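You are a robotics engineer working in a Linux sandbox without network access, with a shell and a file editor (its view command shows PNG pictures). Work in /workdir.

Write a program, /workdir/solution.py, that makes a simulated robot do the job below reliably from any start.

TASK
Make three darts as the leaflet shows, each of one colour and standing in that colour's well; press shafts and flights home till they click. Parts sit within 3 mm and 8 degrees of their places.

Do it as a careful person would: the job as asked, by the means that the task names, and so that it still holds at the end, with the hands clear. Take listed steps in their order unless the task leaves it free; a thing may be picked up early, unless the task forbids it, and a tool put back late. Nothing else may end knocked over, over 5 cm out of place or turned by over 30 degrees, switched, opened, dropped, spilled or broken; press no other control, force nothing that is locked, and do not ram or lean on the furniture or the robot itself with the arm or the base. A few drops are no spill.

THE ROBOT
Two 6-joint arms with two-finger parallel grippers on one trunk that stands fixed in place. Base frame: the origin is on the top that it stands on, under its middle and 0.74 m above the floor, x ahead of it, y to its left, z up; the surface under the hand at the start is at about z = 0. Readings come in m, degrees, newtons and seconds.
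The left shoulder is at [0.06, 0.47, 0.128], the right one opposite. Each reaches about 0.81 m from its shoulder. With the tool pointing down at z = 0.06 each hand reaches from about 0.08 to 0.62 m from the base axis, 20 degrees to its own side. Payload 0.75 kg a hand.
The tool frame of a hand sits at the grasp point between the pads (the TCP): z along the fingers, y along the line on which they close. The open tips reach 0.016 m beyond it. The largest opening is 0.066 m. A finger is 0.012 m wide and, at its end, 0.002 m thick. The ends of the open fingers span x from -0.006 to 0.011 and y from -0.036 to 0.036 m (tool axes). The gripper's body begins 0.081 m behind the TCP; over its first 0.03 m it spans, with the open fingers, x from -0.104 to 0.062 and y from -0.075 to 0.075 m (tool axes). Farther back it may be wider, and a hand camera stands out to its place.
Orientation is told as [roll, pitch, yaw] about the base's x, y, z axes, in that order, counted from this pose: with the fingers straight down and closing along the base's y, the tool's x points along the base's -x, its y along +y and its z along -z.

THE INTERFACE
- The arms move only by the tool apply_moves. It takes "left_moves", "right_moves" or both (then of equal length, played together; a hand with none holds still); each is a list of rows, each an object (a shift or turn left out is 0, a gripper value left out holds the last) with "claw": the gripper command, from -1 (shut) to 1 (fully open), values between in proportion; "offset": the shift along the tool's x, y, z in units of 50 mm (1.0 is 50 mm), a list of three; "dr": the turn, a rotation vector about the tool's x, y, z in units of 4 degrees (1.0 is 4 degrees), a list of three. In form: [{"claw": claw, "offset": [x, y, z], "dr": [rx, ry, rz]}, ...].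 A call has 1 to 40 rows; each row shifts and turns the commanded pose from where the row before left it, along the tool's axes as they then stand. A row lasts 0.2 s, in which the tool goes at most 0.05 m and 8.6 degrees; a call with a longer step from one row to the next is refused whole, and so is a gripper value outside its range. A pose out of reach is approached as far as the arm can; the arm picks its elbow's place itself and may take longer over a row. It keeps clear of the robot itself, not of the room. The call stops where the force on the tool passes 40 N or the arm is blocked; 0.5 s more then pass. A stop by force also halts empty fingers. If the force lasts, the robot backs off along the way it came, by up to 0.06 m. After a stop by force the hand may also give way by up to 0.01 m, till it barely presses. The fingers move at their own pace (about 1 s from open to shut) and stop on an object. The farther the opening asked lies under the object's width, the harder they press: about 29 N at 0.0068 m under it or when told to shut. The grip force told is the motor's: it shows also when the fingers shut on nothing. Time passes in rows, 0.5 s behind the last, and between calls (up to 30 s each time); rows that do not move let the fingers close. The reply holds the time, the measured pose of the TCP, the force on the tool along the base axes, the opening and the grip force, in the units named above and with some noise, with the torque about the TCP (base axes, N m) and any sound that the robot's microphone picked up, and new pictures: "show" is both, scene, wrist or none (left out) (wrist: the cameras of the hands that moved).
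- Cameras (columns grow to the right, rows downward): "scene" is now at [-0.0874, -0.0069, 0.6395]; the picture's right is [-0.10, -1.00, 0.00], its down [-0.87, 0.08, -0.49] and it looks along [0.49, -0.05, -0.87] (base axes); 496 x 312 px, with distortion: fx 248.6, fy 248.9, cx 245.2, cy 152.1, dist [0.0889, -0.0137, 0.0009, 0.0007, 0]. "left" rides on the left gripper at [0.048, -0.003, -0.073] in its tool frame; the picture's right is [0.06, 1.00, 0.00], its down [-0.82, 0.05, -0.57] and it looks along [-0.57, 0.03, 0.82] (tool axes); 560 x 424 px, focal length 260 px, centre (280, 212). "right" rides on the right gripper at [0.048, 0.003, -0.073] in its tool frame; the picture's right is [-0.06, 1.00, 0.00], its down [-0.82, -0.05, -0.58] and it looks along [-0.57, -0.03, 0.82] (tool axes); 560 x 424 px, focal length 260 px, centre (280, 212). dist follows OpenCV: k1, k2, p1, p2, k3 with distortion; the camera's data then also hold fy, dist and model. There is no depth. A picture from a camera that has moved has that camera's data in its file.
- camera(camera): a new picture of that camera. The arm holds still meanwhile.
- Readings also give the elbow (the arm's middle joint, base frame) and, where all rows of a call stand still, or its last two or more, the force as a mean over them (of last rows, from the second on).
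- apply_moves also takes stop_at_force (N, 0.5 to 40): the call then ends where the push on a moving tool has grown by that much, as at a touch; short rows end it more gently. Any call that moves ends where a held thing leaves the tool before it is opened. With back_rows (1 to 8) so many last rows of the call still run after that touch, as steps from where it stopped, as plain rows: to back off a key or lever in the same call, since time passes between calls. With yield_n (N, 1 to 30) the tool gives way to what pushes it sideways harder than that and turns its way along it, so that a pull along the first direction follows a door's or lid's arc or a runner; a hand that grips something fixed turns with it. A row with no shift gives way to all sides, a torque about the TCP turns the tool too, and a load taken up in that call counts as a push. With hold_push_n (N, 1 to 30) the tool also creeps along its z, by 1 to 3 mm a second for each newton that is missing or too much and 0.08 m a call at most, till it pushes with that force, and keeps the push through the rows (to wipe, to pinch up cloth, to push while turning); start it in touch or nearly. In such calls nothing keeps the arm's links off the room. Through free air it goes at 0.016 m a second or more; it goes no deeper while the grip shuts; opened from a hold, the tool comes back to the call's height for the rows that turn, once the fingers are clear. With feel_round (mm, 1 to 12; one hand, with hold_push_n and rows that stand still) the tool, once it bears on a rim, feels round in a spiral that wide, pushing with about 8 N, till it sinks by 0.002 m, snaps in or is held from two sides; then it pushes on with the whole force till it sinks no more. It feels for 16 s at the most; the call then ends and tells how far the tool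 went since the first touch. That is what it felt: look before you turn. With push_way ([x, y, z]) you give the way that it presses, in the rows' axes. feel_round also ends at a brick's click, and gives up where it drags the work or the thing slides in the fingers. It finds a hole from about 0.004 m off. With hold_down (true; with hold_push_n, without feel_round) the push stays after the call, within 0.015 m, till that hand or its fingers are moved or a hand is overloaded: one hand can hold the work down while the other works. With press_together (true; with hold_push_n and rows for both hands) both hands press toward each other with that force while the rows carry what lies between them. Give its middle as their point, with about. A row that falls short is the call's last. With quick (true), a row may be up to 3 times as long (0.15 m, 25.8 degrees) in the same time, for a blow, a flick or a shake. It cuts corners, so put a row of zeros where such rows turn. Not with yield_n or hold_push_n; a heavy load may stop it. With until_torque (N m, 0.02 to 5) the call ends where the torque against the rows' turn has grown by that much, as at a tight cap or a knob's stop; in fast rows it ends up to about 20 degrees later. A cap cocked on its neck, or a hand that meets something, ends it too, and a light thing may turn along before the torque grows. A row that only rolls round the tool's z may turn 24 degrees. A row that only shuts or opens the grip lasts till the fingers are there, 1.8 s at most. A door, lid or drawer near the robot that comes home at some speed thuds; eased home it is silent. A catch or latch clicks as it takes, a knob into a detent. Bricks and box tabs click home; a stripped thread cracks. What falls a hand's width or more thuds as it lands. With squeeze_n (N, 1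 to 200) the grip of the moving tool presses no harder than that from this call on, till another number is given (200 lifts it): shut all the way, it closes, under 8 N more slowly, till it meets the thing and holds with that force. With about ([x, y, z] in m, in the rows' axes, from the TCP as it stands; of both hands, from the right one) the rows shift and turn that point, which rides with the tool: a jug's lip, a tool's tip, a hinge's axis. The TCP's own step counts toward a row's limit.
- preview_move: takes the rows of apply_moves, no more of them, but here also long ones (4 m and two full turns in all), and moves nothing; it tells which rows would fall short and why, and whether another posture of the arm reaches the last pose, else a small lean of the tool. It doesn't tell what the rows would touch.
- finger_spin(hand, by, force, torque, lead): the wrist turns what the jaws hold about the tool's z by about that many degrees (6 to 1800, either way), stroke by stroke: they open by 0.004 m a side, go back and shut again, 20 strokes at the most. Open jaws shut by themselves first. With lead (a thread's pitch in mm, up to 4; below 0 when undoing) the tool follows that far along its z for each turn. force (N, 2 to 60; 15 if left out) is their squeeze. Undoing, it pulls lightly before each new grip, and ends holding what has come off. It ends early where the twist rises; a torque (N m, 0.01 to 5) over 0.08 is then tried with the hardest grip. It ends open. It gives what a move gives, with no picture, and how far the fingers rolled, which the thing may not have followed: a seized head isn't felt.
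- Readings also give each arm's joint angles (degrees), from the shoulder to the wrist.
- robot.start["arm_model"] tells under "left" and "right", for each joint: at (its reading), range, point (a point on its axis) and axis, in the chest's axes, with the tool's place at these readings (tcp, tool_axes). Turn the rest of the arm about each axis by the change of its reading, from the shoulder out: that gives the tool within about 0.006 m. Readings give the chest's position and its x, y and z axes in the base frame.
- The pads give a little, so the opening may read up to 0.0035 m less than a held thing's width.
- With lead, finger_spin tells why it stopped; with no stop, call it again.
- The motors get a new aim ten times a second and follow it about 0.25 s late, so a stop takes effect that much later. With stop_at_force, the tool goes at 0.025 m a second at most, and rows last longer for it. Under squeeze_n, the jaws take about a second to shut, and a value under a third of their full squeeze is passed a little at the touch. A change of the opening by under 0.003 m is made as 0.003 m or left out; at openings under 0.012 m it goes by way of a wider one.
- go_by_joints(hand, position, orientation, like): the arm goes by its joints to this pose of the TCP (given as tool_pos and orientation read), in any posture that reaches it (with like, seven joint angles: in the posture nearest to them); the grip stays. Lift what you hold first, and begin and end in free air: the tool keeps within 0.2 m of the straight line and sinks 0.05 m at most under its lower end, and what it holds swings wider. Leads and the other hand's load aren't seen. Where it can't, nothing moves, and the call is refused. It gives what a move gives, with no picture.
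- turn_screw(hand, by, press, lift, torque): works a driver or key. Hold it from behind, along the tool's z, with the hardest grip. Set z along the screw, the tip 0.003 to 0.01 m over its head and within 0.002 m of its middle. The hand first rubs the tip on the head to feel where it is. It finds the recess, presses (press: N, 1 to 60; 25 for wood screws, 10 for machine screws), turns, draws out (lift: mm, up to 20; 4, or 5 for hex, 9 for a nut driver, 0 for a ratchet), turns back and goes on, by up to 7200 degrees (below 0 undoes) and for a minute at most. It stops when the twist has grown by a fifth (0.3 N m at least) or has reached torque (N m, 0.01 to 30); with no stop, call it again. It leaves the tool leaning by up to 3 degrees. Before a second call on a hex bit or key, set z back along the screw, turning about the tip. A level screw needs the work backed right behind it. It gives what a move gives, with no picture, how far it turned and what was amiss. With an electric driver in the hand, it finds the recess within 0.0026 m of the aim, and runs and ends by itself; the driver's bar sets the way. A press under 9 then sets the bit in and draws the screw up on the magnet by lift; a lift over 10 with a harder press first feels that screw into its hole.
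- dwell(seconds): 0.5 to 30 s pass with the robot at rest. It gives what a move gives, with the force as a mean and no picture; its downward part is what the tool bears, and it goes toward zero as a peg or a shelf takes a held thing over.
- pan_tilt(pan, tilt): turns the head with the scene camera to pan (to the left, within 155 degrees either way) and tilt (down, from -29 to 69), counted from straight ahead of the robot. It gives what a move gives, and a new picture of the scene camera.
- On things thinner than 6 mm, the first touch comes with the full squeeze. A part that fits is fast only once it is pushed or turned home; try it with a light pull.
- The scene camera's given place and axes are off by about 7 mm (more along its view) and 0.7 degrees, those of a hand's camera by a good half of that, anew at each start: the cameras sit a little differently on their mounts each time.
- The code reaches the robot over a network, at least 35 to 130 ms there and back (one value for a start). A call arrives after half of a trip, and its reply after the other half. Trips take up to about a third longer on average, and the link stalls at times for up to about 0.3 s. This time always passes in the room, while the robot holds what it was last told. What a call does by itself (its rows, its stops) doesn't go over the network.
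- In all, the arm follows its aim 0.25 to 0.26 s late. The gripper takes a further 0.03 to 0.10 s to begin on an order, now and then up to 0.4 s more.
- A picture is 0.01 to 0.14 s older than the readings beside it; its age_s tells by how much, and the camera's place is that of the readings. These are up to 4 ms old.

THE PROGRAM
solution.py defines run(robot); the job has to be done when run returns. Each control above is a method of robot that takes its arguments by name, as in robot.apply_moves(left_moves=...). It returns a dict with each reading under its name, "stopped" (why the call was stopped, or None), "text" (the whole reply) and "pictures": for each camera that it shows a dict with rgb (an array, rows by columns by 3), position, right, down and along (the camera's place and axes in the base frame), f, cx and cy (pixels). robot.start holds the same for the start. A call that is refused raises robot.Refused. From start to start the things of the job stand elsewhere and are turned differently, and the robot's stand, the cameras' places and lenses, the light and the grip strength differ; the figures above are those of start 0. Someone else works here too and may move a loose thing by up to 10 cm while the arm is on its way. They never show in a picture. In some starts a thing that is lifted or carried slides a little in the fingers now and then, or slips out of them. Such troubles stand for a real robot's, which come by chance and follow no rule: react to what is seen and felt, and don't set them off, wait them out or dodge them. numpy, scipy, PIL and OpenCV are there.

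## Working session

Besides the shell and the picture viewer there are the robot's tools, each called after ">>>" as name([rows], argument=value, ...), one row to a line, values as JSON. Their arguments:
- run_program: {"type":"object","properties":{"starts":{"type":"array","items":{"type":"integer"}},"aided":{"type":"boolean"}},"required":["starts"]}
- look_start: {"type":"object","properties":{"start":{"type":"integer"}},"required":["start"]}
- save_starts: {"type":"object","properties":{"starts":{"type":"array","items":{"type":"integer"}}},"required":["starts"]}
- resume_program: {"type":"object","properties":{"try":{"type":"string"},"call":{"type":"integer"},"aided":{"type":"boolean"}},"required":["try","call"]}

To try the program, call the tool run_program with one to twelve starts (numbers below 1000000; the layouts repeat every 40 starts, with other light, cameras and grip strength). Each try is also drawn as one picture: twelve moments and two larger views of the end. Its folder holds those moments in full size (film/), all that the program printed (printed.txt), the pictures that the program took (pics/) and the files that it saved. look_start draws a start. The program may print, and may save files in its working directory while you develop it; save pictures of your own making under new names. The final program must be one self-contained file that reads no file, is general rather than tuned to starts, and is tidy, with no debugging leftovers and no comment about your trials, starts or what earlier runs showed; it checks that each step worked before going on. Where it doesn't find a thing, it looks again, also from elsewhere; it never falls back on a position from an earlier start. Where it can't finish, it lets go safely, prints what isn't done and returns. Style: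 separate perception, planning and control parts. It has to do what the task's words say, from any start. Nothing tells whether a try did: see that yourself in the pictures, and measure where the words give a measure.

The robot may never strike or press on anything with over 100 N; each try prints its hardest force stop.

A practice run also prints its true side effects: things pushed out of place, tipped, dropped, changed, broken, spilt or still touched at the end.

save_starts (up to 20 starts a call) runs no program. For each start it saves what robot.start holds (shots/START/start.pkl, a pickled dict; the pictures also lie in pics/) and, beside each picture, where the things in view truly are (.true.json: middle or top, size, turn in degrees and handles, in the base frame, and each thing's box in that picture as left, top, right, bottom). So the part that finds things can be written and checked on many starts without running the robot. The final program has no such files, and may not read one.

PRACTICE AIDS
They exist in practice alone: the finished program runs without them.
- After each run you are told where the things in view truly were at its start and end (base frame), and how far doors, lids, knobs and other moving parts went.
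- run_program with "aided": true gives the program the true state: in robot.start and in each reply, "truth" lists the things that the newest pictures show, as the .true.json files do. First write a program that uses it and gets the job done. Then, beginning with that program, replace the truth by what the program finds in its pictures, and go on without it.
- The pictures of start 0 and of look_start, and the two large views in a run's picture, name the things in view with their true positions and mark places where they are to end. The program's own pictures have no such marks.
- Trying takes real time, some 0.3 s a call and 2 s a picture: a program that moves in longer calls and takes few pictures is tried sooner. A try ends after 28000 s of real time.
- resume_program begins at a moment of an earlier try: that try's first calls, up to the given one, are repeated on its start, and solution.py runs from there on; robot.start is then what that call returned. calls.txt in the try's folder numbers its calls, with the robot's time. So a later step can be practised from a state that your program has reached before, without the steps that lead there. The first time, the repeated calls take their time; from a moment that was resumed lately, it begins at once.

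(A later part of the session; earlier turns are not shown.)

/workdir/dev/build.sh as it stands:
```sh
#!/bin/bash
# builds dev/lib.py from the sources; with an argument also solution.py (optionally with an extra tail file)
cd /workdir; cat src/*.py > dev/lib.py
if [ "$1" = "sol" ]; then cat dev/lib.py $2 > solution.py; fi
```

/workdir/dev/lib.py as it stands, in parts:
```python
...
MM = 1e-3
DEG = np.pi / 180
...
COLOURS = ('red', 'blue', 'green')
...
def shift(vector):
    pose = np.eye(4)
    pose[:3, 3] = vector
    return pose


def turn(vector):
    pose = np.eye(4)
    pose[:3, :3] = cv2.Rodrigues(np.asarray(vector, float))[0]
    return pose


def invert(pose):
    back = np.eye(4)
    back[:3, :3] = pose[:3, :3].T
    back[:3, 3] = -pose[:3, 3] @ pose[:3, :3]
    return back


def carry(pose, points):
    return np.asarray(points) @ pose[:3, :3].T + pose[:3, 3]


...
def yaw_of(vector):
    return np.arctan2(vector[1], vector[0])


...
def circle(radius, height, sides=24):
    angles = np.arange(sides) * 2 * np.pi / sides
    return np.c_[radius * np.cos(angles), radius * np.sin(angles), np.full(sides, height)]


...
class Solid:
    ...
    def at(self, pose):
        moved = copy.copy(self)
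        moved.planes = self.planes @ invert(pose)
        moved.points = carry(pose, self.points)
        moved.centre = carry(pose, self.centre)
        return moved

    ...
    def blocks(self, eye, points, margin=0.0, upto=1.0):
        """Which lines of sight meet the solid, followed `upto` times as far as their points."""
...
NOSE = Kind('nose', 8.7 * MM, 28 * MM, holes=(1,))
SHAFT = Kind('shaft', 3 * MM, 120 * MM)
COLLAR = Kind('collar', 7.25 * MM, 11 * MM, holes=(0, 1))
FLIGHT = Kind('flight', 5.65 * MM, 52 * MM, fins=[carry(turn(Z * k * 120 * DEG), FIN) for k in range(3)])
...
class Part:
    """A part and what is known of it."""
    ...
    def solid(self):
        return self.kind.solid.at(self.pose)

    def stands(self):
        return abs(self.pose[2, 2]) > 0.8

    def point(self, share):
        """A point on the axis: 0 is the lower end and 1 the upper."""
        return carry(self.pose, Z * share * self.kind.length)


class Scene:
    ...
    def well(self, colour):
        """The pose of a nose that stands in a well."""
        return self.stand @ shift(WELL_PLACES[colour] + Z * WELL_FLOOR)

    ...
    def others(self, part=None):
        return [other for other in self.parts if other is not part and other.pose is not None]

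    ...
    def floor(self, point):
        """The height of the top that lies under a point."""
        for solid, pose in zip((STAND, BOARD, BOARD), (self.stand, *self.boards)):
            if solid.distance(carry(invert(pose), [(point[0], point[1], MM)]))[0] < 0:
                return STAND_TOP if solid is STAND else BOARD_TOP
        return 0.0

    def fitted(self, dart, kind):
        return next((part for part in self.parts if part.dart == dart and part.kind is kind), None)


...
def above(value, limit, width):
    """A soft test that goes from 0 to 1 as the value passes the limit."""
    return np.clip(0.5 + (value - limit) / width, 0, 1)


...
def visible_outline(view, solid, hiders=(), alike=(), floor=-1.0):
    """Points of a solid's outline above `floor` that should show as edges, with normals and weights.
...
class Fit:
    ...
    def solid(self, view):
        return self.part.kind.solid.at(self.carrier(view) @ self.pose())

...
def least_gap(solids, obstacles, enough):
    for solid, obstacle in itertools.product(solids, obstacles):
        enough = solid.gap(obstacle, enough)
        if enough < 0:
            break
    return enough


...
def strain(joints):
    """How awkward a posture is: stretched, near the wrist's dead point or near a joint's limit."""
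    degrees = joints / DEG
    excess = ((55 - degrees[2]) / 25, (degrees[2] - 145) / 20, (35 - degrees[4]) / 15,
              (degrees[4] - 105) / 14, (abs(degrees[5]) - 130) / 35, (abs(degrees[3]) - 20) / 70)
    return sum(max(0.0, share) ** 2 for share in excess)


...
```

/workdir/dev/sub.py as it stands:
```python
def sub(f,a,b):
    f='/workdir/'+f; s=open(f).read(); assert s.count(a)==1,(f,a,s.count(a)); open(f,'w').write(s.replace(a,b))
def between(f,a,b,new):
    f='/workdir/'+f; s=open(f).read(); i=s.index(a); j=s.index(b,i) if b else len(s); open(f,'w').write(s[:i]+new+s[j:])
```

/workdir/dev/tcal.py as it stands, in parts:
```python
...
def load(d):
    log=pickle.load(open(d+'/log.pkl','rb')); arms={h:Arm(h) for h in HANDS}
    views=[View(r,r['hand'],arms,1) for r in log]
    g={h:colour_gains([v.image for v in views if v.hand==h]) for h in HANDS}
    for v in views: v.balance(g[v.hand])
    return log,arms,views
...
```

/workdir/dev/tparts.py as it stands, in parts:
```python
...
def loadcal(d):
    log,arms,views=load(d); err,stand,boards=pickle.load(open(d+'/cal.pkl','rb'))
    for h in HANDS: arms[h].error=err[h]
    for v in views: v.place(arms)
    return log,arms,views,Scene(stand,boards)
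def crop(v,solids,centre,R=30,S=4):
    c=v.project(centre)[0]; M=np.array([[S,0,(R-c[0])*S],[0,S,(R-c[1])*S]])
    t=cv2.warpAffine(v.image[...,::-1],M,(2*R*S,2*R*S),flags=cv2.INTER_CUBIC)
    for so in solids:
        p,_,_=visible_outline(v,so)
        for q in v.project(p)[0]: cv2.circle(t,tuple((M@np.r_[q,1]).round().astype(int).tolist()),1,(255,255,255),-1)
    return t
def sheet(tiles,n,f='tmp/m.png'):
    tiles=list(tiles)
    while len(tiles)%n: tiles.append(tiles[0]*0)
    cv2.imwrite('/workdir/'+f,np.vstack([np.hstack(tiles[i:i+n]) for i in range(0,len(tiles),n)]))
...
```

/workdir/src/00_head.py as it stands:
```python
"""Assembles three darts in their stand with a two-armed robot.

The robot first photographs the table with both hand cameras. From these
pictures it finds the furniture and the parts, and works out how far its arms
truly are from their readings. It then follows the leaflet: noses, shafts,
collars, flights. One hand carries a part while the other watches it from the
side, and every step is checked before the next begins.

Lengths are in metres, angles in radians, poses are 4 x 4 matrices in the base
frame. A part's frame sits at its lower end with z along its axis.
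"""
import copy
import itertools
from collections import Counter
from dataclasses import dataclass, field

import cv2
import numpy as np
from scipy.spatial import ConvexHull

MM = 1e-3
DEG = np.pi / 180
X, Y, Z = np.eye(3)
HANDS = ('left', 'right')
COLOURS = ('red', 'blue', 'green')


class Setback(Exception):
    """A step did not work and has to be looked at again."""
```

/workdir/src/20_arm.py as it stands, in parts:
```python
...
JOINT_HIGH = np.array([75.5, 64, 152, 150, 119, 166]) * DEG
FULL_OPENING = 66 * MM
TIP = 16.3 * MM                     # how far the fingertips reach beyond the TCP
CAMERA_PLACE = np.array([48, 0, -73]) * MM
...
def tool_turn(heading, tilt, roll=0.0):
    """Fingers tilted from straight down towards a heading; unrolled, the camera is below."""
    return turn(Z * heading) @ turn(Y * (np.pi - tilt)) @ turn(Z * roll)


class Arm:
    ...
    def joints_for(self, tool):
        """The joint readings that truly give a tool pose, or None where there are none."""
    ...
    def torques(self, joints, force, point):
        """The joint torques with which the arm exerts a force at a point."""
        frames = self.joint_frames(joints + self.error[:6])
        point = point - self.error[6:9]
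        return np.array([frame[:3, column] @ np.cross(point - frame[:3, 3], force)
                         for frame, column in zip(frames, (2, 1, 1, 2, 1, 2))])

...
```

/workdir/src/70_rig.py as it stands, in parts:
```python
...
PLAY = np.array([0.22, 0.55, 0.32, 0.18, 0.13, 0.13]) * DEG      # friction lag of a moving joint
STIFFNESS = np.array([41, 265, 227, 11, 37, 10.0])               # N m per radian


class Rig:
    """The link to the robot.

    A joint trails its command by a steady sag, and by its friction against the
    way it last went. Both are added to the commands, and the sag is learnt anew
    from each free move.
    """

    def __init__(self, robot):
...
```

View /workdir/tmp/m.png

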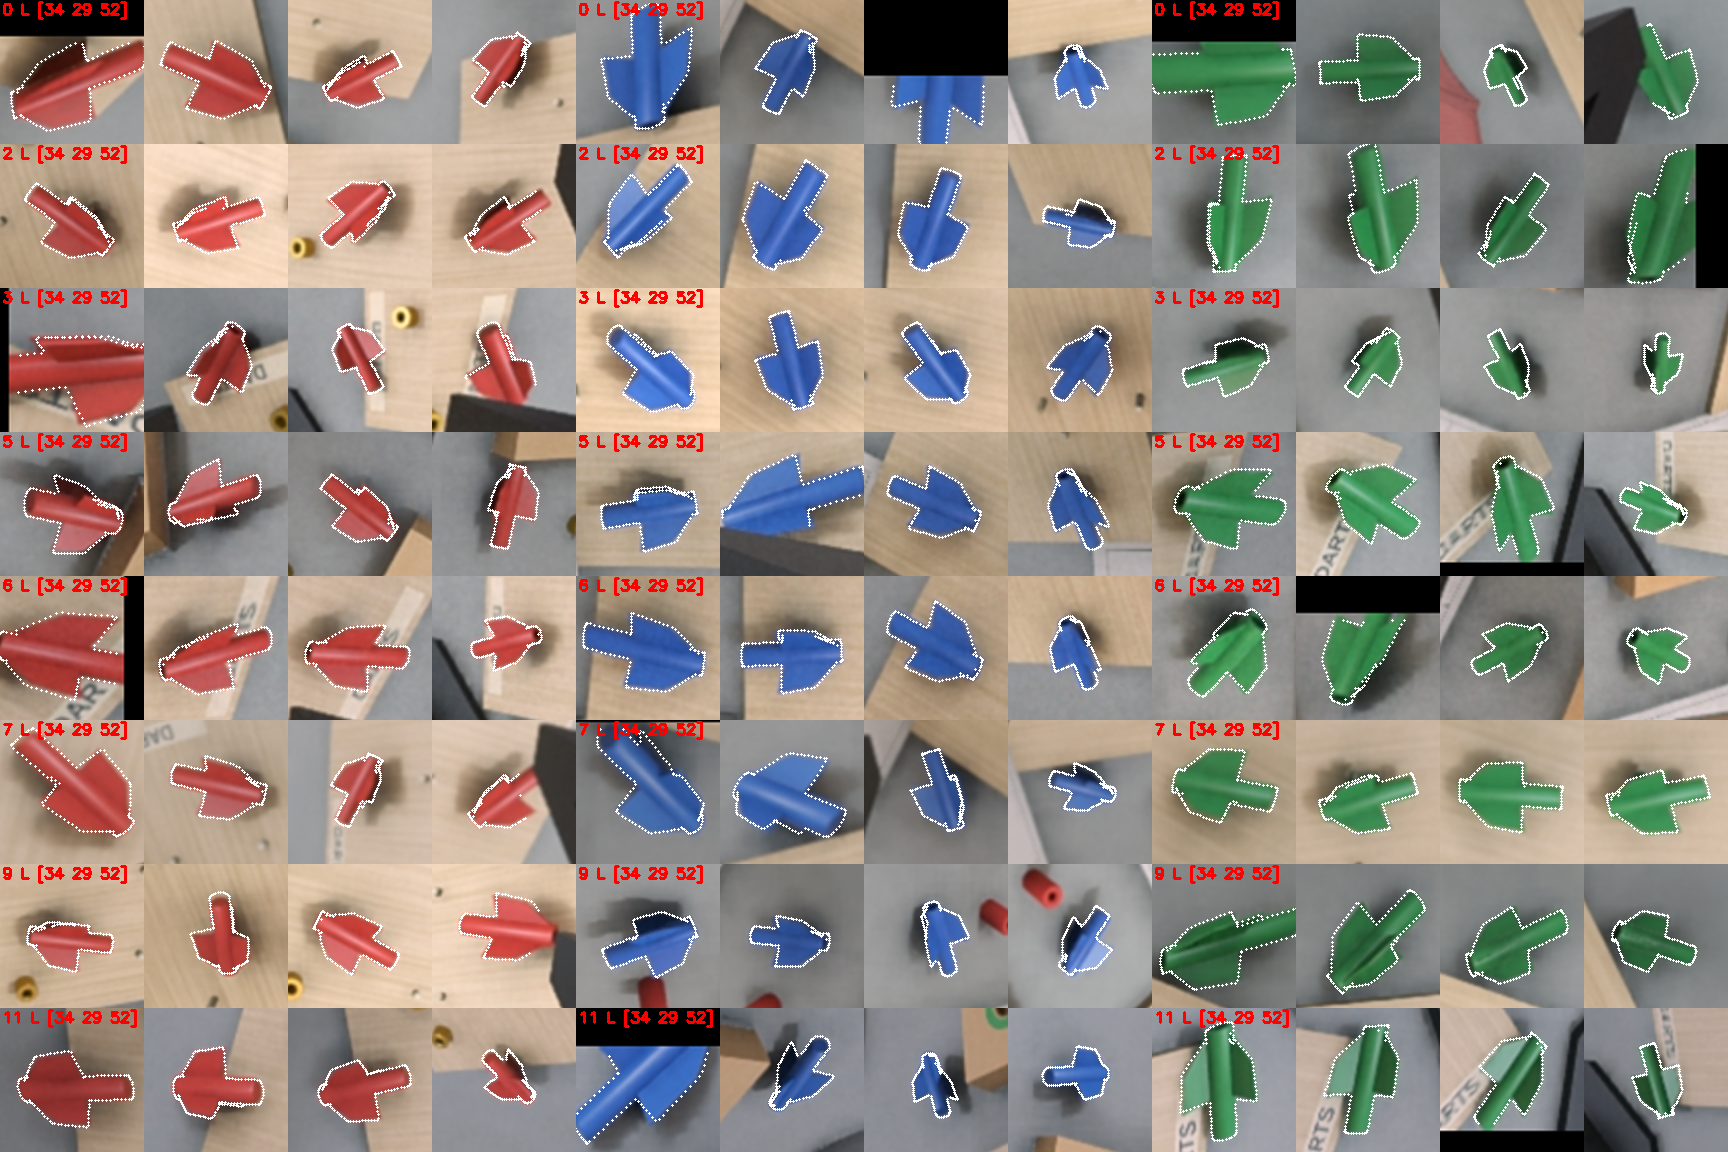

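```bash
cd /workdir && cat > src/65_grips.py <<'E'
# =============================================================================
# Planning: grips, places and viewpoints
# =============================================================================

STAND_OFF = 45 * MM         # open fingers come and go by this much along their length
LIFT = 35 * MM
HOVER = 12 * MM             # a part first stops this far above the mouth that it is to enter
FINGER_ROOM = 7 * MM        # between each open finger and the part
TIP_MIDDLE, TIP_HALF_WIDTH = 2.7 * MM, 6.2 * MM
# The fingertips stay above these heights on a part.
LOWEST_GRIP = {NOSE: 13 * MM, SHAFT: 96 * MM, COLLAR: 1.8 * MM, FLIGHT: 34.5 * MM}
TILTS = np.array([0, 12, 24, 34, 44, 54, 64, 76, 90]) * DEG
SPINS = [turn(Z * angle * DEG) for angle in range(0, 360, 15)]


@dataclass
class Goal:
    """Where a part is to be put."""
    poses: list             # any of these will do
    depth: float = 0.0      # how far it goes down from the mouth
    target: Part = None     # what it goes into or over
    pressed: bool = False


@dataclass
class Transfer:
    """A way of taking a part to a goal."""
    cost: float
    hand: str
    pose: np.ndarray        # of the part, end over end if it is taken that way
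    tool: np.ndarray
    opening: float


def cheapest(options, surcharge, limit=np.inf):
    """The best of (cost, item) pairs once a dear surcharge is added, worked out only where needed."""
    best = (limit, None)
    for cost, item in sorted(options, key=lambda option: option[0]):
        if cost >= best[0]:
            break
        best = min(best, (cost + surcharge(item), item), key=lambda option: option[0])
    return best


def end_over_end(kind, pose):
    return pose @ shift(Z * kind.length) @ turn(Y * np.pi)


def grip_pose(kind, tilt, room):
    """The tool's pose in a part's frame, and the length of the part that the pads surely touch.

    The fingers lean by `tilt` from the part's axis and end within `room` beyond it.
    """
    axis = np.outer(np.arange(0, kind.length, 0.25 * MM), Z)
    best = (-1.0, None)
    farthest = min(8 * MM, room - TIP_HALF_WIDTH * abs(np.cos(tilt)))
    for beyond in np.linspace(min(farthest, 0), farthest, 9):
        tip = (np.sign(tilt) * beyond, 0, LOWEST_GRIP[kind] + TIP_HALF_WIDTH * abs(np.sin(tilt)))
        tool = shift(tip) @ tool_turn(0, tilt) @ shift((-TIP_MIDDLE, 0, -TIP))
        touched = []
        for error in (-1.5 * MM, 0, 1.5 * MM):
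            x, _, z = carry(invert(tool), axis + X * error).T
            touched.append(np.sum((z < TIP) & (np.abs(x - TIP_MIDDLE) < TIP_HALF_WIDTH + 0.15 * (TIP - z))))
        best = max(best, (np.mean(touched + [min(touched)]) * 0.25 * MM, tool), key=lambda option: option[0])
    return best[1], best[0]


def crowding(gap, wanted):
    """The cost of having less room than wanted."""
    return np.inf if gap < 0.3 * MM else 6 * max(0.0, 1 - gap / wanted) ** 3


class Station:
    """A tool pose where a part is taken or left, with the ways there: empty from behind, loaded from above."""

    def __init__(self, arm, tool, rise, width, opening):
        self.arm, self.tool = arm, tool
        rises = np.linspace(0, rise, int(rise / 0.05) + 2)[1:]
        self.openings = [opening] * 3 + [width] * len(rises)
        self.postures, self.strain = [], np.inf
        for pose in itertools.chain((tool @ shift(-Z * back * STAND_OFF) for back in (0, 1, 0.4)),
                                    (shift(Z * height) @ tool for height in rises)):
            self.postures.append(arm.joints_for(pose))
            if self.postures[-1] is None:
                return
        if max(np.abs(joints - self.postures[0]).max() for joints in self.postures) < 50 * DEG:
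            self.strain = max(map(strain, self.postures))

    def crowding(self, things, tops):
        """The cost of nearby things. The fingers alone may come close to the tops."""
        worst = 0.0
        for joints, opening in zip(self.postures, self.openings):
            solids = self.arm.solids(joints, opening)
            worst = max(worst, crowding(least_gap(solids[:2], tops, 1.5 * MM), 1.5 * MM),
                        crowding(least_gap(solids[:2], things, 9 * MM), 9 * MM),
                        crowding(least_gap(solids[2:], things + tops, 26 * MM) - 4 * MM, 22 * MM))
            if worst == np.inf:
                break
        return worst


def plan_place(scene, arm, part, held, goal, limit=np.inf):
    """The cost and the Station for taking a part, held so in the tool's frame, to its goal."""
    width = 2 * part.kind.radius
    under = [other for other in scene.others(part)
             if goal.target and other.dart and other.dart == goal.target.dart and other.kind is not SHAFT]
    things = scene.fixtures + [other.solid() for other in scene.others(part) if other not in under]
    tops = scene.tops() + [other.solid() for other in under]
    options = []
    for pose in goal.poses:
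        station = Station(arm, pose @ invert(held), max(goal.depth + HOVER, LIFT), width, width + FINGER_ROOM)
        if station.strain < np.inf:
            give = arm.torques(station.postures[0], -20 * Z, pose[:3, 3]) / STIFFNESS
            options.append((station.strain + goal.pressed * (give @ give) / (5 * DEG) ** 2, station))
    return cheapest(options, lambda station: station.crowding(things, tops), limit)


def plan_transfer(scene, arms, part, goal, either_end=False):
    """The best way for one hand to take a part to its goal, or None."""
    kind, width = part.kind, 2 * part.kind.radius
    things, tops = scene.things(part), scene.tops()
    if part.stands():
        level, room = np.eye(4), np.inf
    else:
        level = turn(Z * yaw_of(part.pose[2, :2]))
        room = part.point(0.75)[2] - scene.floor(part.point(0.75)) - 1.2 * MM
    ways = [(part.pose, goal)]
    if kind in (SHAFT, COLLAR):
        ways.append((end_over_end(kind, part.pose), goal))
    elif kind is NOSE and either_end:
        ways.append((end_over_end(kind, part.pose), Goal([end_over_end(kind, pose) for pose in goal.poses])))
    best = Transfer(30.0, None, None, None, 0)
    for tilt, (hand, arm), (pose, aim) in itertools.product(np.r_[TILTS, -TILTS[1:]], arms.items(), ways):
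        grip, touched = grip_pose(kind, tilt, room)
        cost = 3 * max(0.0, 1 - touched / (12 * MM)) ** 2
        options = []
        for spin in SPINS if touched > 2 * MM else ():
            tool = part.pose @ level @ invert(part.pose) @ pose @ spin @ grip
            if tool[2, 2] < 0.2:
                for share in (1, 0.5):
                    station = Station(arm, tool, LIFT, width, width + 2 * share * FINGER_ROOM)
                    options.append((cost + station.strain + 3 * (1 - share) + 8 * tool[2, 1] ** 2, station))
        cost, pick = cheapest(options, lambda station: station.crowding(things, tops), best.cost)
        if pick:
            more, place = plan_place(scene, arm, part, invert(pick.tool) @ pose, aim, best.cost - cost)
            if place:
                best = Transfer(cost + more, hand, pose if aim is goal else part.pose, pick.tool, pick.openings[0])
    return best if best.hand else None


def spare_places(scene, part):
    """Clear level spots, those nearest to a part first."""
    things = scene.things(part)
    spots = []
    for x, y in itertools.product(np.arange(0.14, 0.45, 0.025), np.arange(-0.4, 0.41, 0.025)):
        spot = np.array([x, y, scene.floor((x, y))])
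        room = min(thing.distance(spot[None] + Z * 10 * MM)[0] for thing in things + scene.tops()[:1])
        if room > 0.04 and all(scene.floor(spot + aside) == spot[2] for aside in circle(0.035, 0, 8)):
            spots.append((np.linalg.norm(spot - part.point(0.5)) - 2 * min(room, 0.08), spot))
    return [spot for _, spot in sorted(spots, key=lambda entry: entry[0])]


def plan_detour(scene, arms, part, goal):
    """A Transfer that puts a part down where it is better placed for its goal, and that Goal; or None."""
    kind, present = part.kind, part.pose
    upright = part.stands() and kind.holes and (kind is COLLAR or present[2, 2] > 0)
    spots = spare_places(scene, part)
    for arm in sorted(arms.values(), key=lambda arm: np.linalg.norm(arm.shoulder - present[:3, 3])):
        handy = [spot for spot in spots if 0.3 < np.linalg.norm(spot - arm.shoulder) < 0.48]
        for spot, aside in itertools.product(handy[:12:4], (0, 40 * DEG, -40 * DEG)):
            inward = turn(Z * (yaw_of(arm.shoulder - spot) + aside))
            if upright:
                turns = SPINS
            elif kind is FLIGHT and not part.stands():
                turns = [inward @ turn(Z * -yaw_of(present[:, 2])) @ present]
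            else:
                turns = [inward @ turn(Y * 90 * DEG) @ spin for spin in SPINS]
            poses = [shift(spot - kind.solid.at(pose).centre * (1, 1, 0)
                           + Z * (0.5 * MM - kind.solid.at(pose).points[:, 2].min())) @ pose for pose in turns]
            first = plan_transfer(scene, arms, part, Goal(poses), either_end=True)
            if first:
                part.pose = poses[0]
                second = plan_transfer(scene, arms, part, goal)
                part.pose = present
                if second and second.cost < 8:
                    return first, Goal(poses)
    return None


def viewing_poses():
    """Tool poses whose camera sees the origin, each with the camera's place."""
    poses = []
    for heading, dip, roll, off_axis in itertools.product(range(0, 360, 20), (12, 28, 45, 65),
                                                          (0, 45, -45, 90, -90, 180), (12, 30, 46, 60)):
        sight = tool_turn(heading * DEG, (90 - dip) * DEG, roll * DEG)
        for distance in (0.14, 0.19, 0.26):
            camera = sight @ shift(-Z * distance)
            poses.append((camera[:3, 3], camera @ turn(Y * off_axis * DEG) @ shift(-CAMERA_PLACE)))
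    return [(eye, tool) for eye, tool in poses if tool[2, 2] < 0.1]


VIEWING_POSES = viewing_poses()


def plan_view(arm, present, marks, wish, obstacles, hiders, shunned=()):
    """A posture from which the open hand's camera sees the marks, or None.

    `wish` gives the cost of a camera place, as seen from the marks' middle.
    """
    middle, options = marks.mean(0), []
    for eye, tool in VIEWING_POSES:
        cost = wish(eye)
        joints = arm.joints_for(shift(middle) @ tool) if cost < 8 else None
        if joints is not None and not any(np.abs(joints - other).max() < 15 * DEG for other in shunned):
            options.append((cost + 0.5 * strain(joints) + 0.3 * np.abs(joints - present).max(), joints))

    def surcharge(joints):
        eye = carry(arm.pose(joints), CAMERA_PLACE)
        hidden = np.any([solid.blocks(eye, marks) for solid in hiders], axis=0).mean()
        if hidden > 0.7:
            return np.inf
        gap = least_gap(arm.solids(joints, FULL_OPENING), obstacles, 40 * MM)
        return 8 * hidden ** 2 + crowding(gap - 12 * MM, 28 * MM)

    return cheapest(options, surcharge, 14)[1]


E
cat > tmp/e.py <<'E'
from sub import *
between('src/70_rig.py','PLAY =','class Rig','''PLAY = np.array([0.05, 0.5, 0.35, 0.18, 0.2, 0.16]) * DEG      # friction lag of a moving joint


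''')
sub('src/20_arm.py','FULL_OPENING =','STIFFNESS = np.array([41, 265, 227, 11, 37, 10.0])      # N m per radian\nFULL_OPENING =')
E
PYTHONPATH=dev python tmp/e.py; dev/build.sh; cat > dev/tplan.py <<'E'
from tparts import *
import cProfile,pstats
def goal_for(sc,kind,c):
    if kind is NOSE: return Goal([sc.well(c)@s for s in SPINS],10*MM,Part(NOSE,c,dart=c))
    n=sc.fitted(c,NOSE)
    if kind is SHAFT: return Goal([n.pose@shift(Z*13*MM)@s for s in SPINS],15*MM,n,True)
    sh=sc.fitted(c,SHAFT)
    if kind is COLLAR: return Goal([n.pose@shift(Z*28.5*MM)@s for s in SPINS],105*MM,sh)
    return Goal([sh.pose@shift(Z*105*MM)@s for s in SPINS],15*MM,sh,True)
def main():
  for d in sys.argv[1:]:
    log,arms,views,sc=loadcal(d)
    for p,pose in zip(sc.parts,pickle.load(open(d+'/parts.pkl','rb'))): p.pose=pose
    print(d[-8:],end=' '); t=time.time()
    for kind in (NOSE,SHAFT,COLLAR,FLIGHT):
        for c in COLOURS[::-1]:
            p=[p for p in sc.parts if p.kind is kind and p.colour in (c,'brass') and not p.dart][0]
            g=goal_for(sc,kind,c); tr=plan_transfer(sc,arms,p,g)
            tag=c[0]+kind.name[0].upper()+('' if p.stands() else '_')
            if tr is None or tr.cost>9:
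                de=plan_detour(sc,arms,p,g); tag+='[%s>D%s]'%(tr and round(tr.cost),de and '%.1f'%de[0].cost)
                if de: p.pose=de[1].poses[0]; tr=plan_transfer(sc,arms,p,g)
            if tr:
                h=invert(tr.tool)@tr.pose; print('%s %s%.0f c%.1f|'%(tag,tr.hand[0],np.arctan2(-h[0,2],-h[2,2])/DEG,tr.cost),end=' ')
            else: print(tag,'NONE|',end=' ')
            p.pose=g.poses[0]; p.dart=c
    print('%.0fs'%(time.time()-t))
if __name__=='__main__': main()
E
python dev/tplan.py runs/015_start*
```

```text
5_start0 gN l24 c0.1| bN l0 c0.0| rN l-12 c0.0| gS l24 c0.7| bS l12 c0.4| rS l0 c0.3| gC r44 c2.7| bC_[None>DNone] NONE| rC r54 c2.6| gF_ r54 c3.1| bF_ l-44 c3.1| rF_[13>D0.4] r44 c2.6| 18s
_start10 gN l24 c0.0| bN r0 c0.0| rN l-24 c0.0| gS l34 c1.0| bS l12 c0.5| rS l0 c0.3| gC r44 c1.5| bC r34 c4.1| rC[None>D0.3] l44 c2.2| gF_ r54 c3.1| bF_[16>D0.0] r64 c5.6| rF_ l-34 c3.1| 19s
_start11 gN l-24 c0.0| bN_ l64 c4.3| rN l0 c0.0| gS l24 c0.7| bS l12 c0.4| rS l0 c0.3| gC r44 c1.8| bC r54 c2.0| rC[None>D0.2] l44 c1.5| gF_[None>DNone] NONE| bF_ r-44 c3.3| rF_ r-44 c4.8| 19s
5_start2 gN l24 c0.0| bN_[None>D1.0] l64 c0.8| rN l12 c0.0| gS l24 c0.7| bS l12 c0.4| rS l0 c0.2| gC_ r76 c3.5| bC r34 c5.0| rC[None>D3.7] l44 c1.5| gF_ r-44 c2.6| bF_ r44 c2.3| rF_[17>D0.0] r44 c2.0| 27s
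5_start3 gN_[None>D0.9] l64 c2.7| bN l-12 c0.0| rN r24 c0.0| gS l24 c0.7| bS l12 c0.4| rS l0 c0.3| gC[None>D0.3] r44 c3.3| bC_ r76 c2.0| rC[None>D0.2] l44 c1.6| gF_ r-64 c7.5| bF_ r-34 c2.4| rF_ r-34 c3.8| 16s
5_start5 gN l-24 c0.0| bN l0 c0.0| rN r12 c0.0| gS l24 c0.7| bS l12 c0.4| rS l0 c0.2| gC[None>D3.2] r44 c3.0| bC r44 c4.8| rC l44 c1.6| gF_ r-90 c7.3| bF_[16>D0.9] r-44 c5.5| rF_ r-44 c3.0| 13s
5_start6 gN r24 c0.0| bN_[None>DNone] NONE| rN l0 c0.0| gS l34 c1.0| bS l12 c0.4| rS l0 c0.3| gC_[None>DNone] NONE| bC[None>D0.2] l44 c6.2| rC[None>D0.2] l44 c1.7| gF_ l-44 c5.3| bF_ r54 c6.2| rF_[None>D0.1] r-64 c5.5| 43s
5_start7 gN r0 c0.0| bN l24 c3.2| rN l0 c0.0| gS l24 c0.8| bS l12 c0.4| rS l0 c0.2| gC_ r64 c1.6| bC l54 c5.7| rC l34 c4.2| gF_ r54 c4.1| bF_[19>D1.5] r54 c4.8| rF_[20>D0.0] r44 c2.6| 9s
5_start8 gN l24 c0.2| bN l-24 c0.0| rN l0 c0.0| gS l24 c0.8| bS l12 c0.4| rS l0 c0.3| gC r34 c5.8| bC r44 c7.6| rC[None>D0.2] l34 c4.4| gF_ r54 c3.2| bF_ r-54 c4.3| rF_ r-44 c3.6| 17s
5_start9 gN r-12 c0.0| bN l-24 c0.0| rN r12 c0.0| gS l34 c1.0| bS l12 c0.5| rS l0 c0.3| gC_ r76 c7.7| bC r34 c3.5| rC[None>D0.3] l34 c3.3| gF_ r90 c9.0| bF_ l-54 c5.5| rF_ r44 c1.9| 17s
```

```bash
cd /workdir && cat > tmp/e.py <<'E'
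from sub import *
sub('src/65_grips.py','''    pressed: bool = False
''','''    pressed: bool = False
    slides: tuple = (0.0,)  # how far it may be left to slide by itself
''')
sub('src/65_grips.py','''    for pose in goal.poses:
        station = Station(arm, pose @ invert(held), max(goal.depth + HOVER, LIFT), width, width + FINGER_ROOM)
        if station.strain < np.inf:
            give = arm.torques(station.postures[0], -20 * Z, pose[:3, 3]) / STIFFNESS
            options.append((station.strain + goal.pressed * (give @ give) / (5 * DEG) ** 2, station))
''','''    for pose, slide in itertools.product(goal.poses, goal.slides):
        station = Station(arm, shift(Z * slide) @ pose @ invert(held), max(goal.depth - slide + HOVER, LIFT),
                          width, width + FINGER_ROOM)
        if station.strain < np.inf:
            give = goal.pressed * arm.torques(station.postures[0], -20 * Z, pose[:3, 3]) / STIFFNESS
            options.append((station.strain + give @ give / (5 * DEG) ** 2 + (slide / (35 * MM)) ** 2, station))
''')
sub('dev/tplan.py','105*MM,sh)','105*MM,sh,slides=(0,0.018,0.036))')
E
PYTHONPATH=dev python tmp/e.py; dev/build.sh; python dev/tplan.py runs/015_start* | sed 's/gS.*rS[^|]*|//'; python - <<'E'
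import sys; sys.path.insert(0,'/workdir/dev')
from tparts import *
tiles=[]
for s,i in ((0,7),(11,11),(6,1),(6,6)):
    d='/workdir/runs/015_start%d'%s
    log,arms,views,sc=loadcal(d)
    for p,pose in zip(sc.parts,pickle.load(open(d+'/parts.pkl','rb'))): p.pose=pose
    p=sc.parts[i]; so=p.solid(); print(s,p,p.point(0)*1000,p.point(1)*1000)
    vs=sorted(views,key=lambda v:-visible_outline(v,so)[2].sum())[:3]
    tiles+=[crop(v,[so],so.centre,70,2) for v in vs]
sheet(tiles,6)
E
```

```text
5_start0 gN l24 c0.1| bN l0 c0.0| rN l-12 c0.0|  gC r-34 c2.0| bC_[None>DNone] NONE| rC r24 c2.3| gF_ r54 c3.1| bF_ l-44 c3.1| rF_[13>D0.4] r44 c2.6| 19s
_start10 gN l24 c0.0| bN r0 c0.0| rN l-24 c0.0|  gC r44 c1.5| bC r0 c2.1| rC r12 c2.2| gF_ r54 c3.1| bF_[16>D0.0] r64 c5.6| rF_ l-34 c3.1| 10s
_start11 gN l-24 c0.0| bN_ l64 c4.3| rN l0 c0.0|  gC r-34 c1.7| bC r-34 c2.0| rC r24 c2.2| gF_[None>DNone] NONE| bF_ r-44 c3.3| rF_ r-44 c4.8| 14s
5_start2 gN l24 c0.0| bN_[None>D1.0] l64 c0.8| rN l12 c0.0|  gC_ r90 c3.3| bC r0 c2.1| rC r12 c2.2| gF_ r-44 c2.6| bF_ r44 c2.3| rF_[17>D0.0] r44 c2.0| 11s
5_start3 gN_[None>D0.9] l64 c2.7| bN l-12 c0.0| rN r24 c0.0|  gC r0 c2.1| bC_ r76 c2.0| rC r24 c2.3| gF_ r-64 c7.5| bF_ r-34 c2.4| rF_ r-34 c3.8| 10s
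5_start5 gN l-24 c0.0| bN l0 c0.0| rN r12 c0.0|  gC r-34 c4.7| bC r0 c2.1| rC l44 c1.6| gF_ r-90 c7.3| bF_[16>D0.9] r-44 c5.5| rF_ r-44 c3.0| 11s
5_start6 gN r24 c0.0| bN_[None>DNone] NONE| rN l0 c0.0|  gC_[None>DNone] NONE| bC r0 c2.1| rC r-24 c2.3| gF_ l-44 c5.3| bF_ r54 c6.2| rF_[None>D0.1] r-64 c5.5| 29s
5_start7 gN r0 c0.0| bN l24 c3.2| rN l0 c0.0|  gC_ r64 c1.6| bC r-12 c2.2| rC l0 c2.1| gF_ r54 c4.1| bF_[19>D1.5] r54 c4.8| rF_[20>D0.0] r44 c2.6| 11s
5_start8 gN l24 c0.2| bN l-24 c0.0| rN l0 c0.0|  gC r-12 c4.8| bC r0 c2.1| rC r24 c2.2| gF_ r54 c3.2| bF_ r-54 c4.3| rF_ r-44 c3.6| 10s
5_start9 gN r-12 c0.0| bN l-24 c0.0| rN r12 c0.0|  gC_ r-64 c4.5| bC r0 c2.2| rC r-12 c2.4| gF_ r90 c9.0| bF_ l-54 c5.5| rF_ r44 c1.9| 8s
0 brass collar [ 474.4 -272.     6.9] [ 463.5 -270.7    6.9]
11 green flight [ 189.9 -404.5   16.3] [ 177.7 -354.1   13.1]
6 blue nose [460.7 216.    8.8] [488.6 214.7   8.5]
6 brass collar [ 188.2 -433.9    7.1] [ 187.7 -422.9    7. ]
```

View /workdir/tmp/m.png

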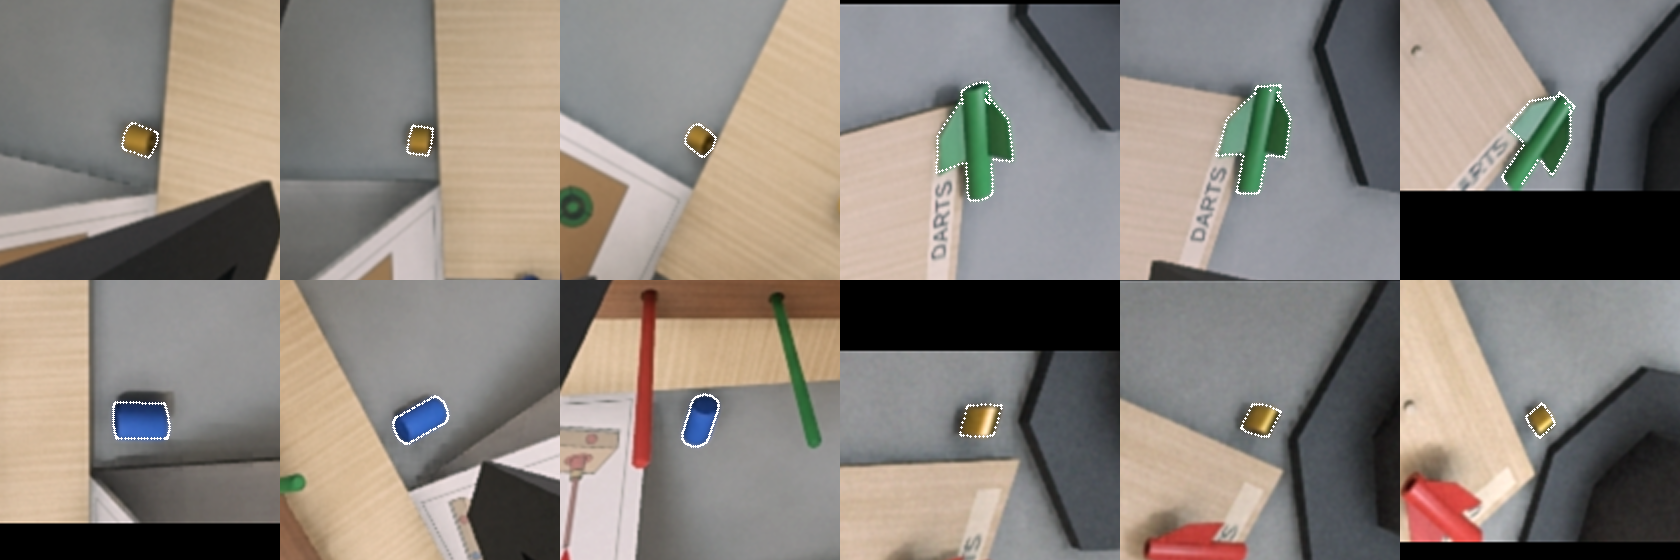

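```bash
cd /workdir && python - <<'E'
import pickle
s=pickle.load(open('shots/0/start.pkl','rb'))
print([(j.get('at'),j.get('range')) for j in s['arm_model']['left']['joints']] if 'joints' in s['arm_model']['left'] else s['arm_model']['left'].keys())
E
cat > tmp/e.py <<'E'
from sub import *
sub('src/00_head.py','import itertools','import functools\nimport itertools')
sub('src/65_grips.py','def grip_pose','@functools.lru_cache(maxsize=None)\ndef grip_pose')
between('src/65_grips.py','def plan_transfer','def spare_places','''def grips_on(part, pose, tilt):
    """The costs, tool poses and openings for taking a part, as if at `pose`, with the fingers leaning so."""
    width = 2 * part.kind.radius
    if part.stands():
        spins, height = SPINS, 1.0
    else:
        spins = [turn(Z * (yaw_of(pose[2, :2]) + (side + lean) * DEG))
                 for side in (0, 180) for lean in (0, 8, -8, 15, -15, 22, -22, 30, -30, 42, -42)]
        height = part.point(0.75)[2] - part.floor
    for spin, share in itertools.product(spins, (1, 0.5)):
        opening, slant = width + 2 * share * FINGER_ROOM, abs((pose @ spin)[2, 1])
        room = (height - 1.2 * MM - slant * (opening / 2 + 2 * MM)) / np.sqrt(1 - slant ** 2)
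        grip, touched = grip_pose(part.kind, tilt, min(round(room * 2000) / 2000, 0.02))
        tool = pose @ spin @ grip
        if touched > 2 * MM and tool[2, 2] < 0.2:
            yield 3 * max(0.0, 1 - touched / (12 * MM)) ** 2 + 3 * (1 - share) + 8 * slant ** 2, tool, opening


def plan_transfer(scene, arms, part, goal, either_end=False):
    """The best way for one hand to take a part to its goal, or None."""
    kind, things, tops = part.kind, scene.things(part), scene.tops()
    part.floor = scene.floor(part.point(0.75))
    ways = [(part.pose, goal)]
    if kind in (SHAFT, COLLAR):
        ways.append((end_over_end(kind, part.pose), goal))
    elif kind is NOSE and either_end:
        ways.append((end_over_end(kind, part.pose), Goal([end_over_end(kind, pose) for pose in goal.poses])))
    best = Transfer(30.0, None, None, None, 0)
    for tilt, (hand, arm), (pose, aim) in itertools.product(np.r_[TILTS, -TILTS[1:]], arms.items(), ways):
        stations = [(cost, Station(arm, tool, LIFT, 2 * kind.radius, opening))
                    for cost, tool, opening in grips_on(part, pose, tilt) if cost < best.cost]
        cost, pick = cheapest([(cost + station.strain, station) for cost, station in stations],
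                              lambda station: station.crowding(things, tops), best.cost)
        if pick:
            more, place = plan_place(scene, arm, part, invert(pick.tool) @ pose, aim, best.cost - cost)
            if place:
                best = Transfer(cost + more, hand, pose if aim is goal else part.pose, pick.tool, pick.openings[0])
    return best if best.hand else None


''')
sub('src/65_grips.py','def grips_on(part, pose, tilt)','def grips_on(part, pose, tilt, floor)')
sub('src/65_grips.py','- part.floor','- floor')
sub('src/65_grips.py','    part.floor = scene','    floor = scene')
sub('src/65_grips.py','grips_on(part, pose, tilt) if','grips_on(part, pose, tilt, floor) if')
E
PYTHONPATH=dev python tmp/e.py; dev/build.sh; cat > tmp/why.py <<'E'
import sys; sys.path.insert(0,'dev')
from tplan import *
for s,i in ((0,7),(11,11),(6,1),(6,6)):
    d='/workdir/runs/015_start%d'%s
    log,arms,views,sc=loadcal(d)
    for p,pose in zip(sc.parts,pickle.load(open(d+'/parts.pkl','rb'))): p.pose=pose
    p=sc.parts[i]; print(s,p); things,tops=sc.things(p),sc.tops(); R=[]
    for tilt,(h,arm),pose in itertools.product(np.r_[TILTS,-TILTS[1:]],arms.items(),(p.pose,end_over_end(p.kind,p.pose))[:1 if p.kind is FLIGHT else 2]):
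        for c,tool,o in grips_on(p,pose,tilt,sc.floor(p.point(.75))):
            st=Station(arm,tool,LIFT,2*p.kind.radius,o)
            if st.strain<np.inf:
                S=[arm.solids(j,o) for j,o in zip(st.postures,st.openings)]
                g=[min(least_gap(x[:2],tops,.01) for x in S),min(least_gap(x[:2],things,.03) for x in S)]+[min(least_gap(x[k:k+1],things+tops,.03) for x in S) for k in (2,3,4,5)]
                R.append((c+st.strain+min(st.crowding(things,tops),100-1000*min(g[0],g[1],min(g[2:])-0.004)),h,tilt/DEG,tool[2,1],c,st.strain,np.array(g)*1000,st.postures[0]/DEG))
    for r in sorted(R,key=lambda r:r[0])[:3]: print('  %.1f %s %.0f slant %.2f c %.1f strain %.1f'%r[:6],r[6],r[7].round())
E
python tmp/why.py
```

```text
dict_keys(['at', 'range', 'point', 'axis', 'slides', 'tcp', 'tool_axes'])
0 brass collar
  3.3 right -90 slant -0.26 c 2.2 strain 0.8 [ 1.3  5.3 18.4 30.  30.  30. ] [  20.   24.   99.   18.   49. -161.]
  3.6 right 90 slant 0.26 c 1.6 strain 0.0 [ 2.   3.1 10.9 30.  30.  30. ] [20. 24. 98. 18. 50. 19.]
  3.8 right 90 slant 0.37 c 3.1 strain 0.0 [ 1.3  8.6 15.2 30.  30.  30. ] [ 16.  24. 101.  28.  48.  10.]
11 green flight
  103.0 right 64 slant -0.14 c 0.2 strain 0.0 [-2.8 26.2 19.1 30.  30.  30. ] [ 71.  -5. 148. -24.  61. -22.]
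  103.6 right 54 slant -0.00 c 0.0 strain 0.0 [-3.6 30.  11.1 30.  30.  30. ] [ 69.   5. 141. -21.  70. -28.]
  103.7 right -64 slant 0.14 c 0.2 strain 0.7 [-2.9 24.5 15.3 30.  30.  30. ] [ 70.  -6. 149. -25.  62. 157.]
6 blue nose
  1.5 left -76 slant -0.26 c 0.6 strain 0.0 [ 1.3  4.2 22.9 20.6 30.  30. ] [-29.  23. 102. -12.  35. -22.]
  2.2 left -76 slant -0.26 c 2.0 strain 0.0 [ 1.2  6.6 22.7 20.5 30.  30. ] [-29.  23. 102. -12.  35. -22.]
  2.6 left -76 slant -0.37 c 2.5 strain 0.0 [ 1.2 11.2 26.3 22.6 30.  30. ] [-26.  22. 105. -26.  33.  -9.]
6 brass collar
  3.4 right 90 slant 0.37 c 3.1 strain 0.0 [ 1.4 14.8 17.8 30.  30.  30. ] [ 14.  -8. 147.   3.  64. -78.]
  3.5 right -90 slant 0.37 c 3.1 strain 0.0 [ 1.4 14.1 16.8 30.  30.  30. ] [ 13.  -8. 147.   3.  64. -79.]
  4.1 right 90 slant 0.37 c 3.7 strain 0.0 [ 1.6 17.  17.5 30.  30.  30. ] [ 14.  -8. 147.   3.  63. -78.]
```

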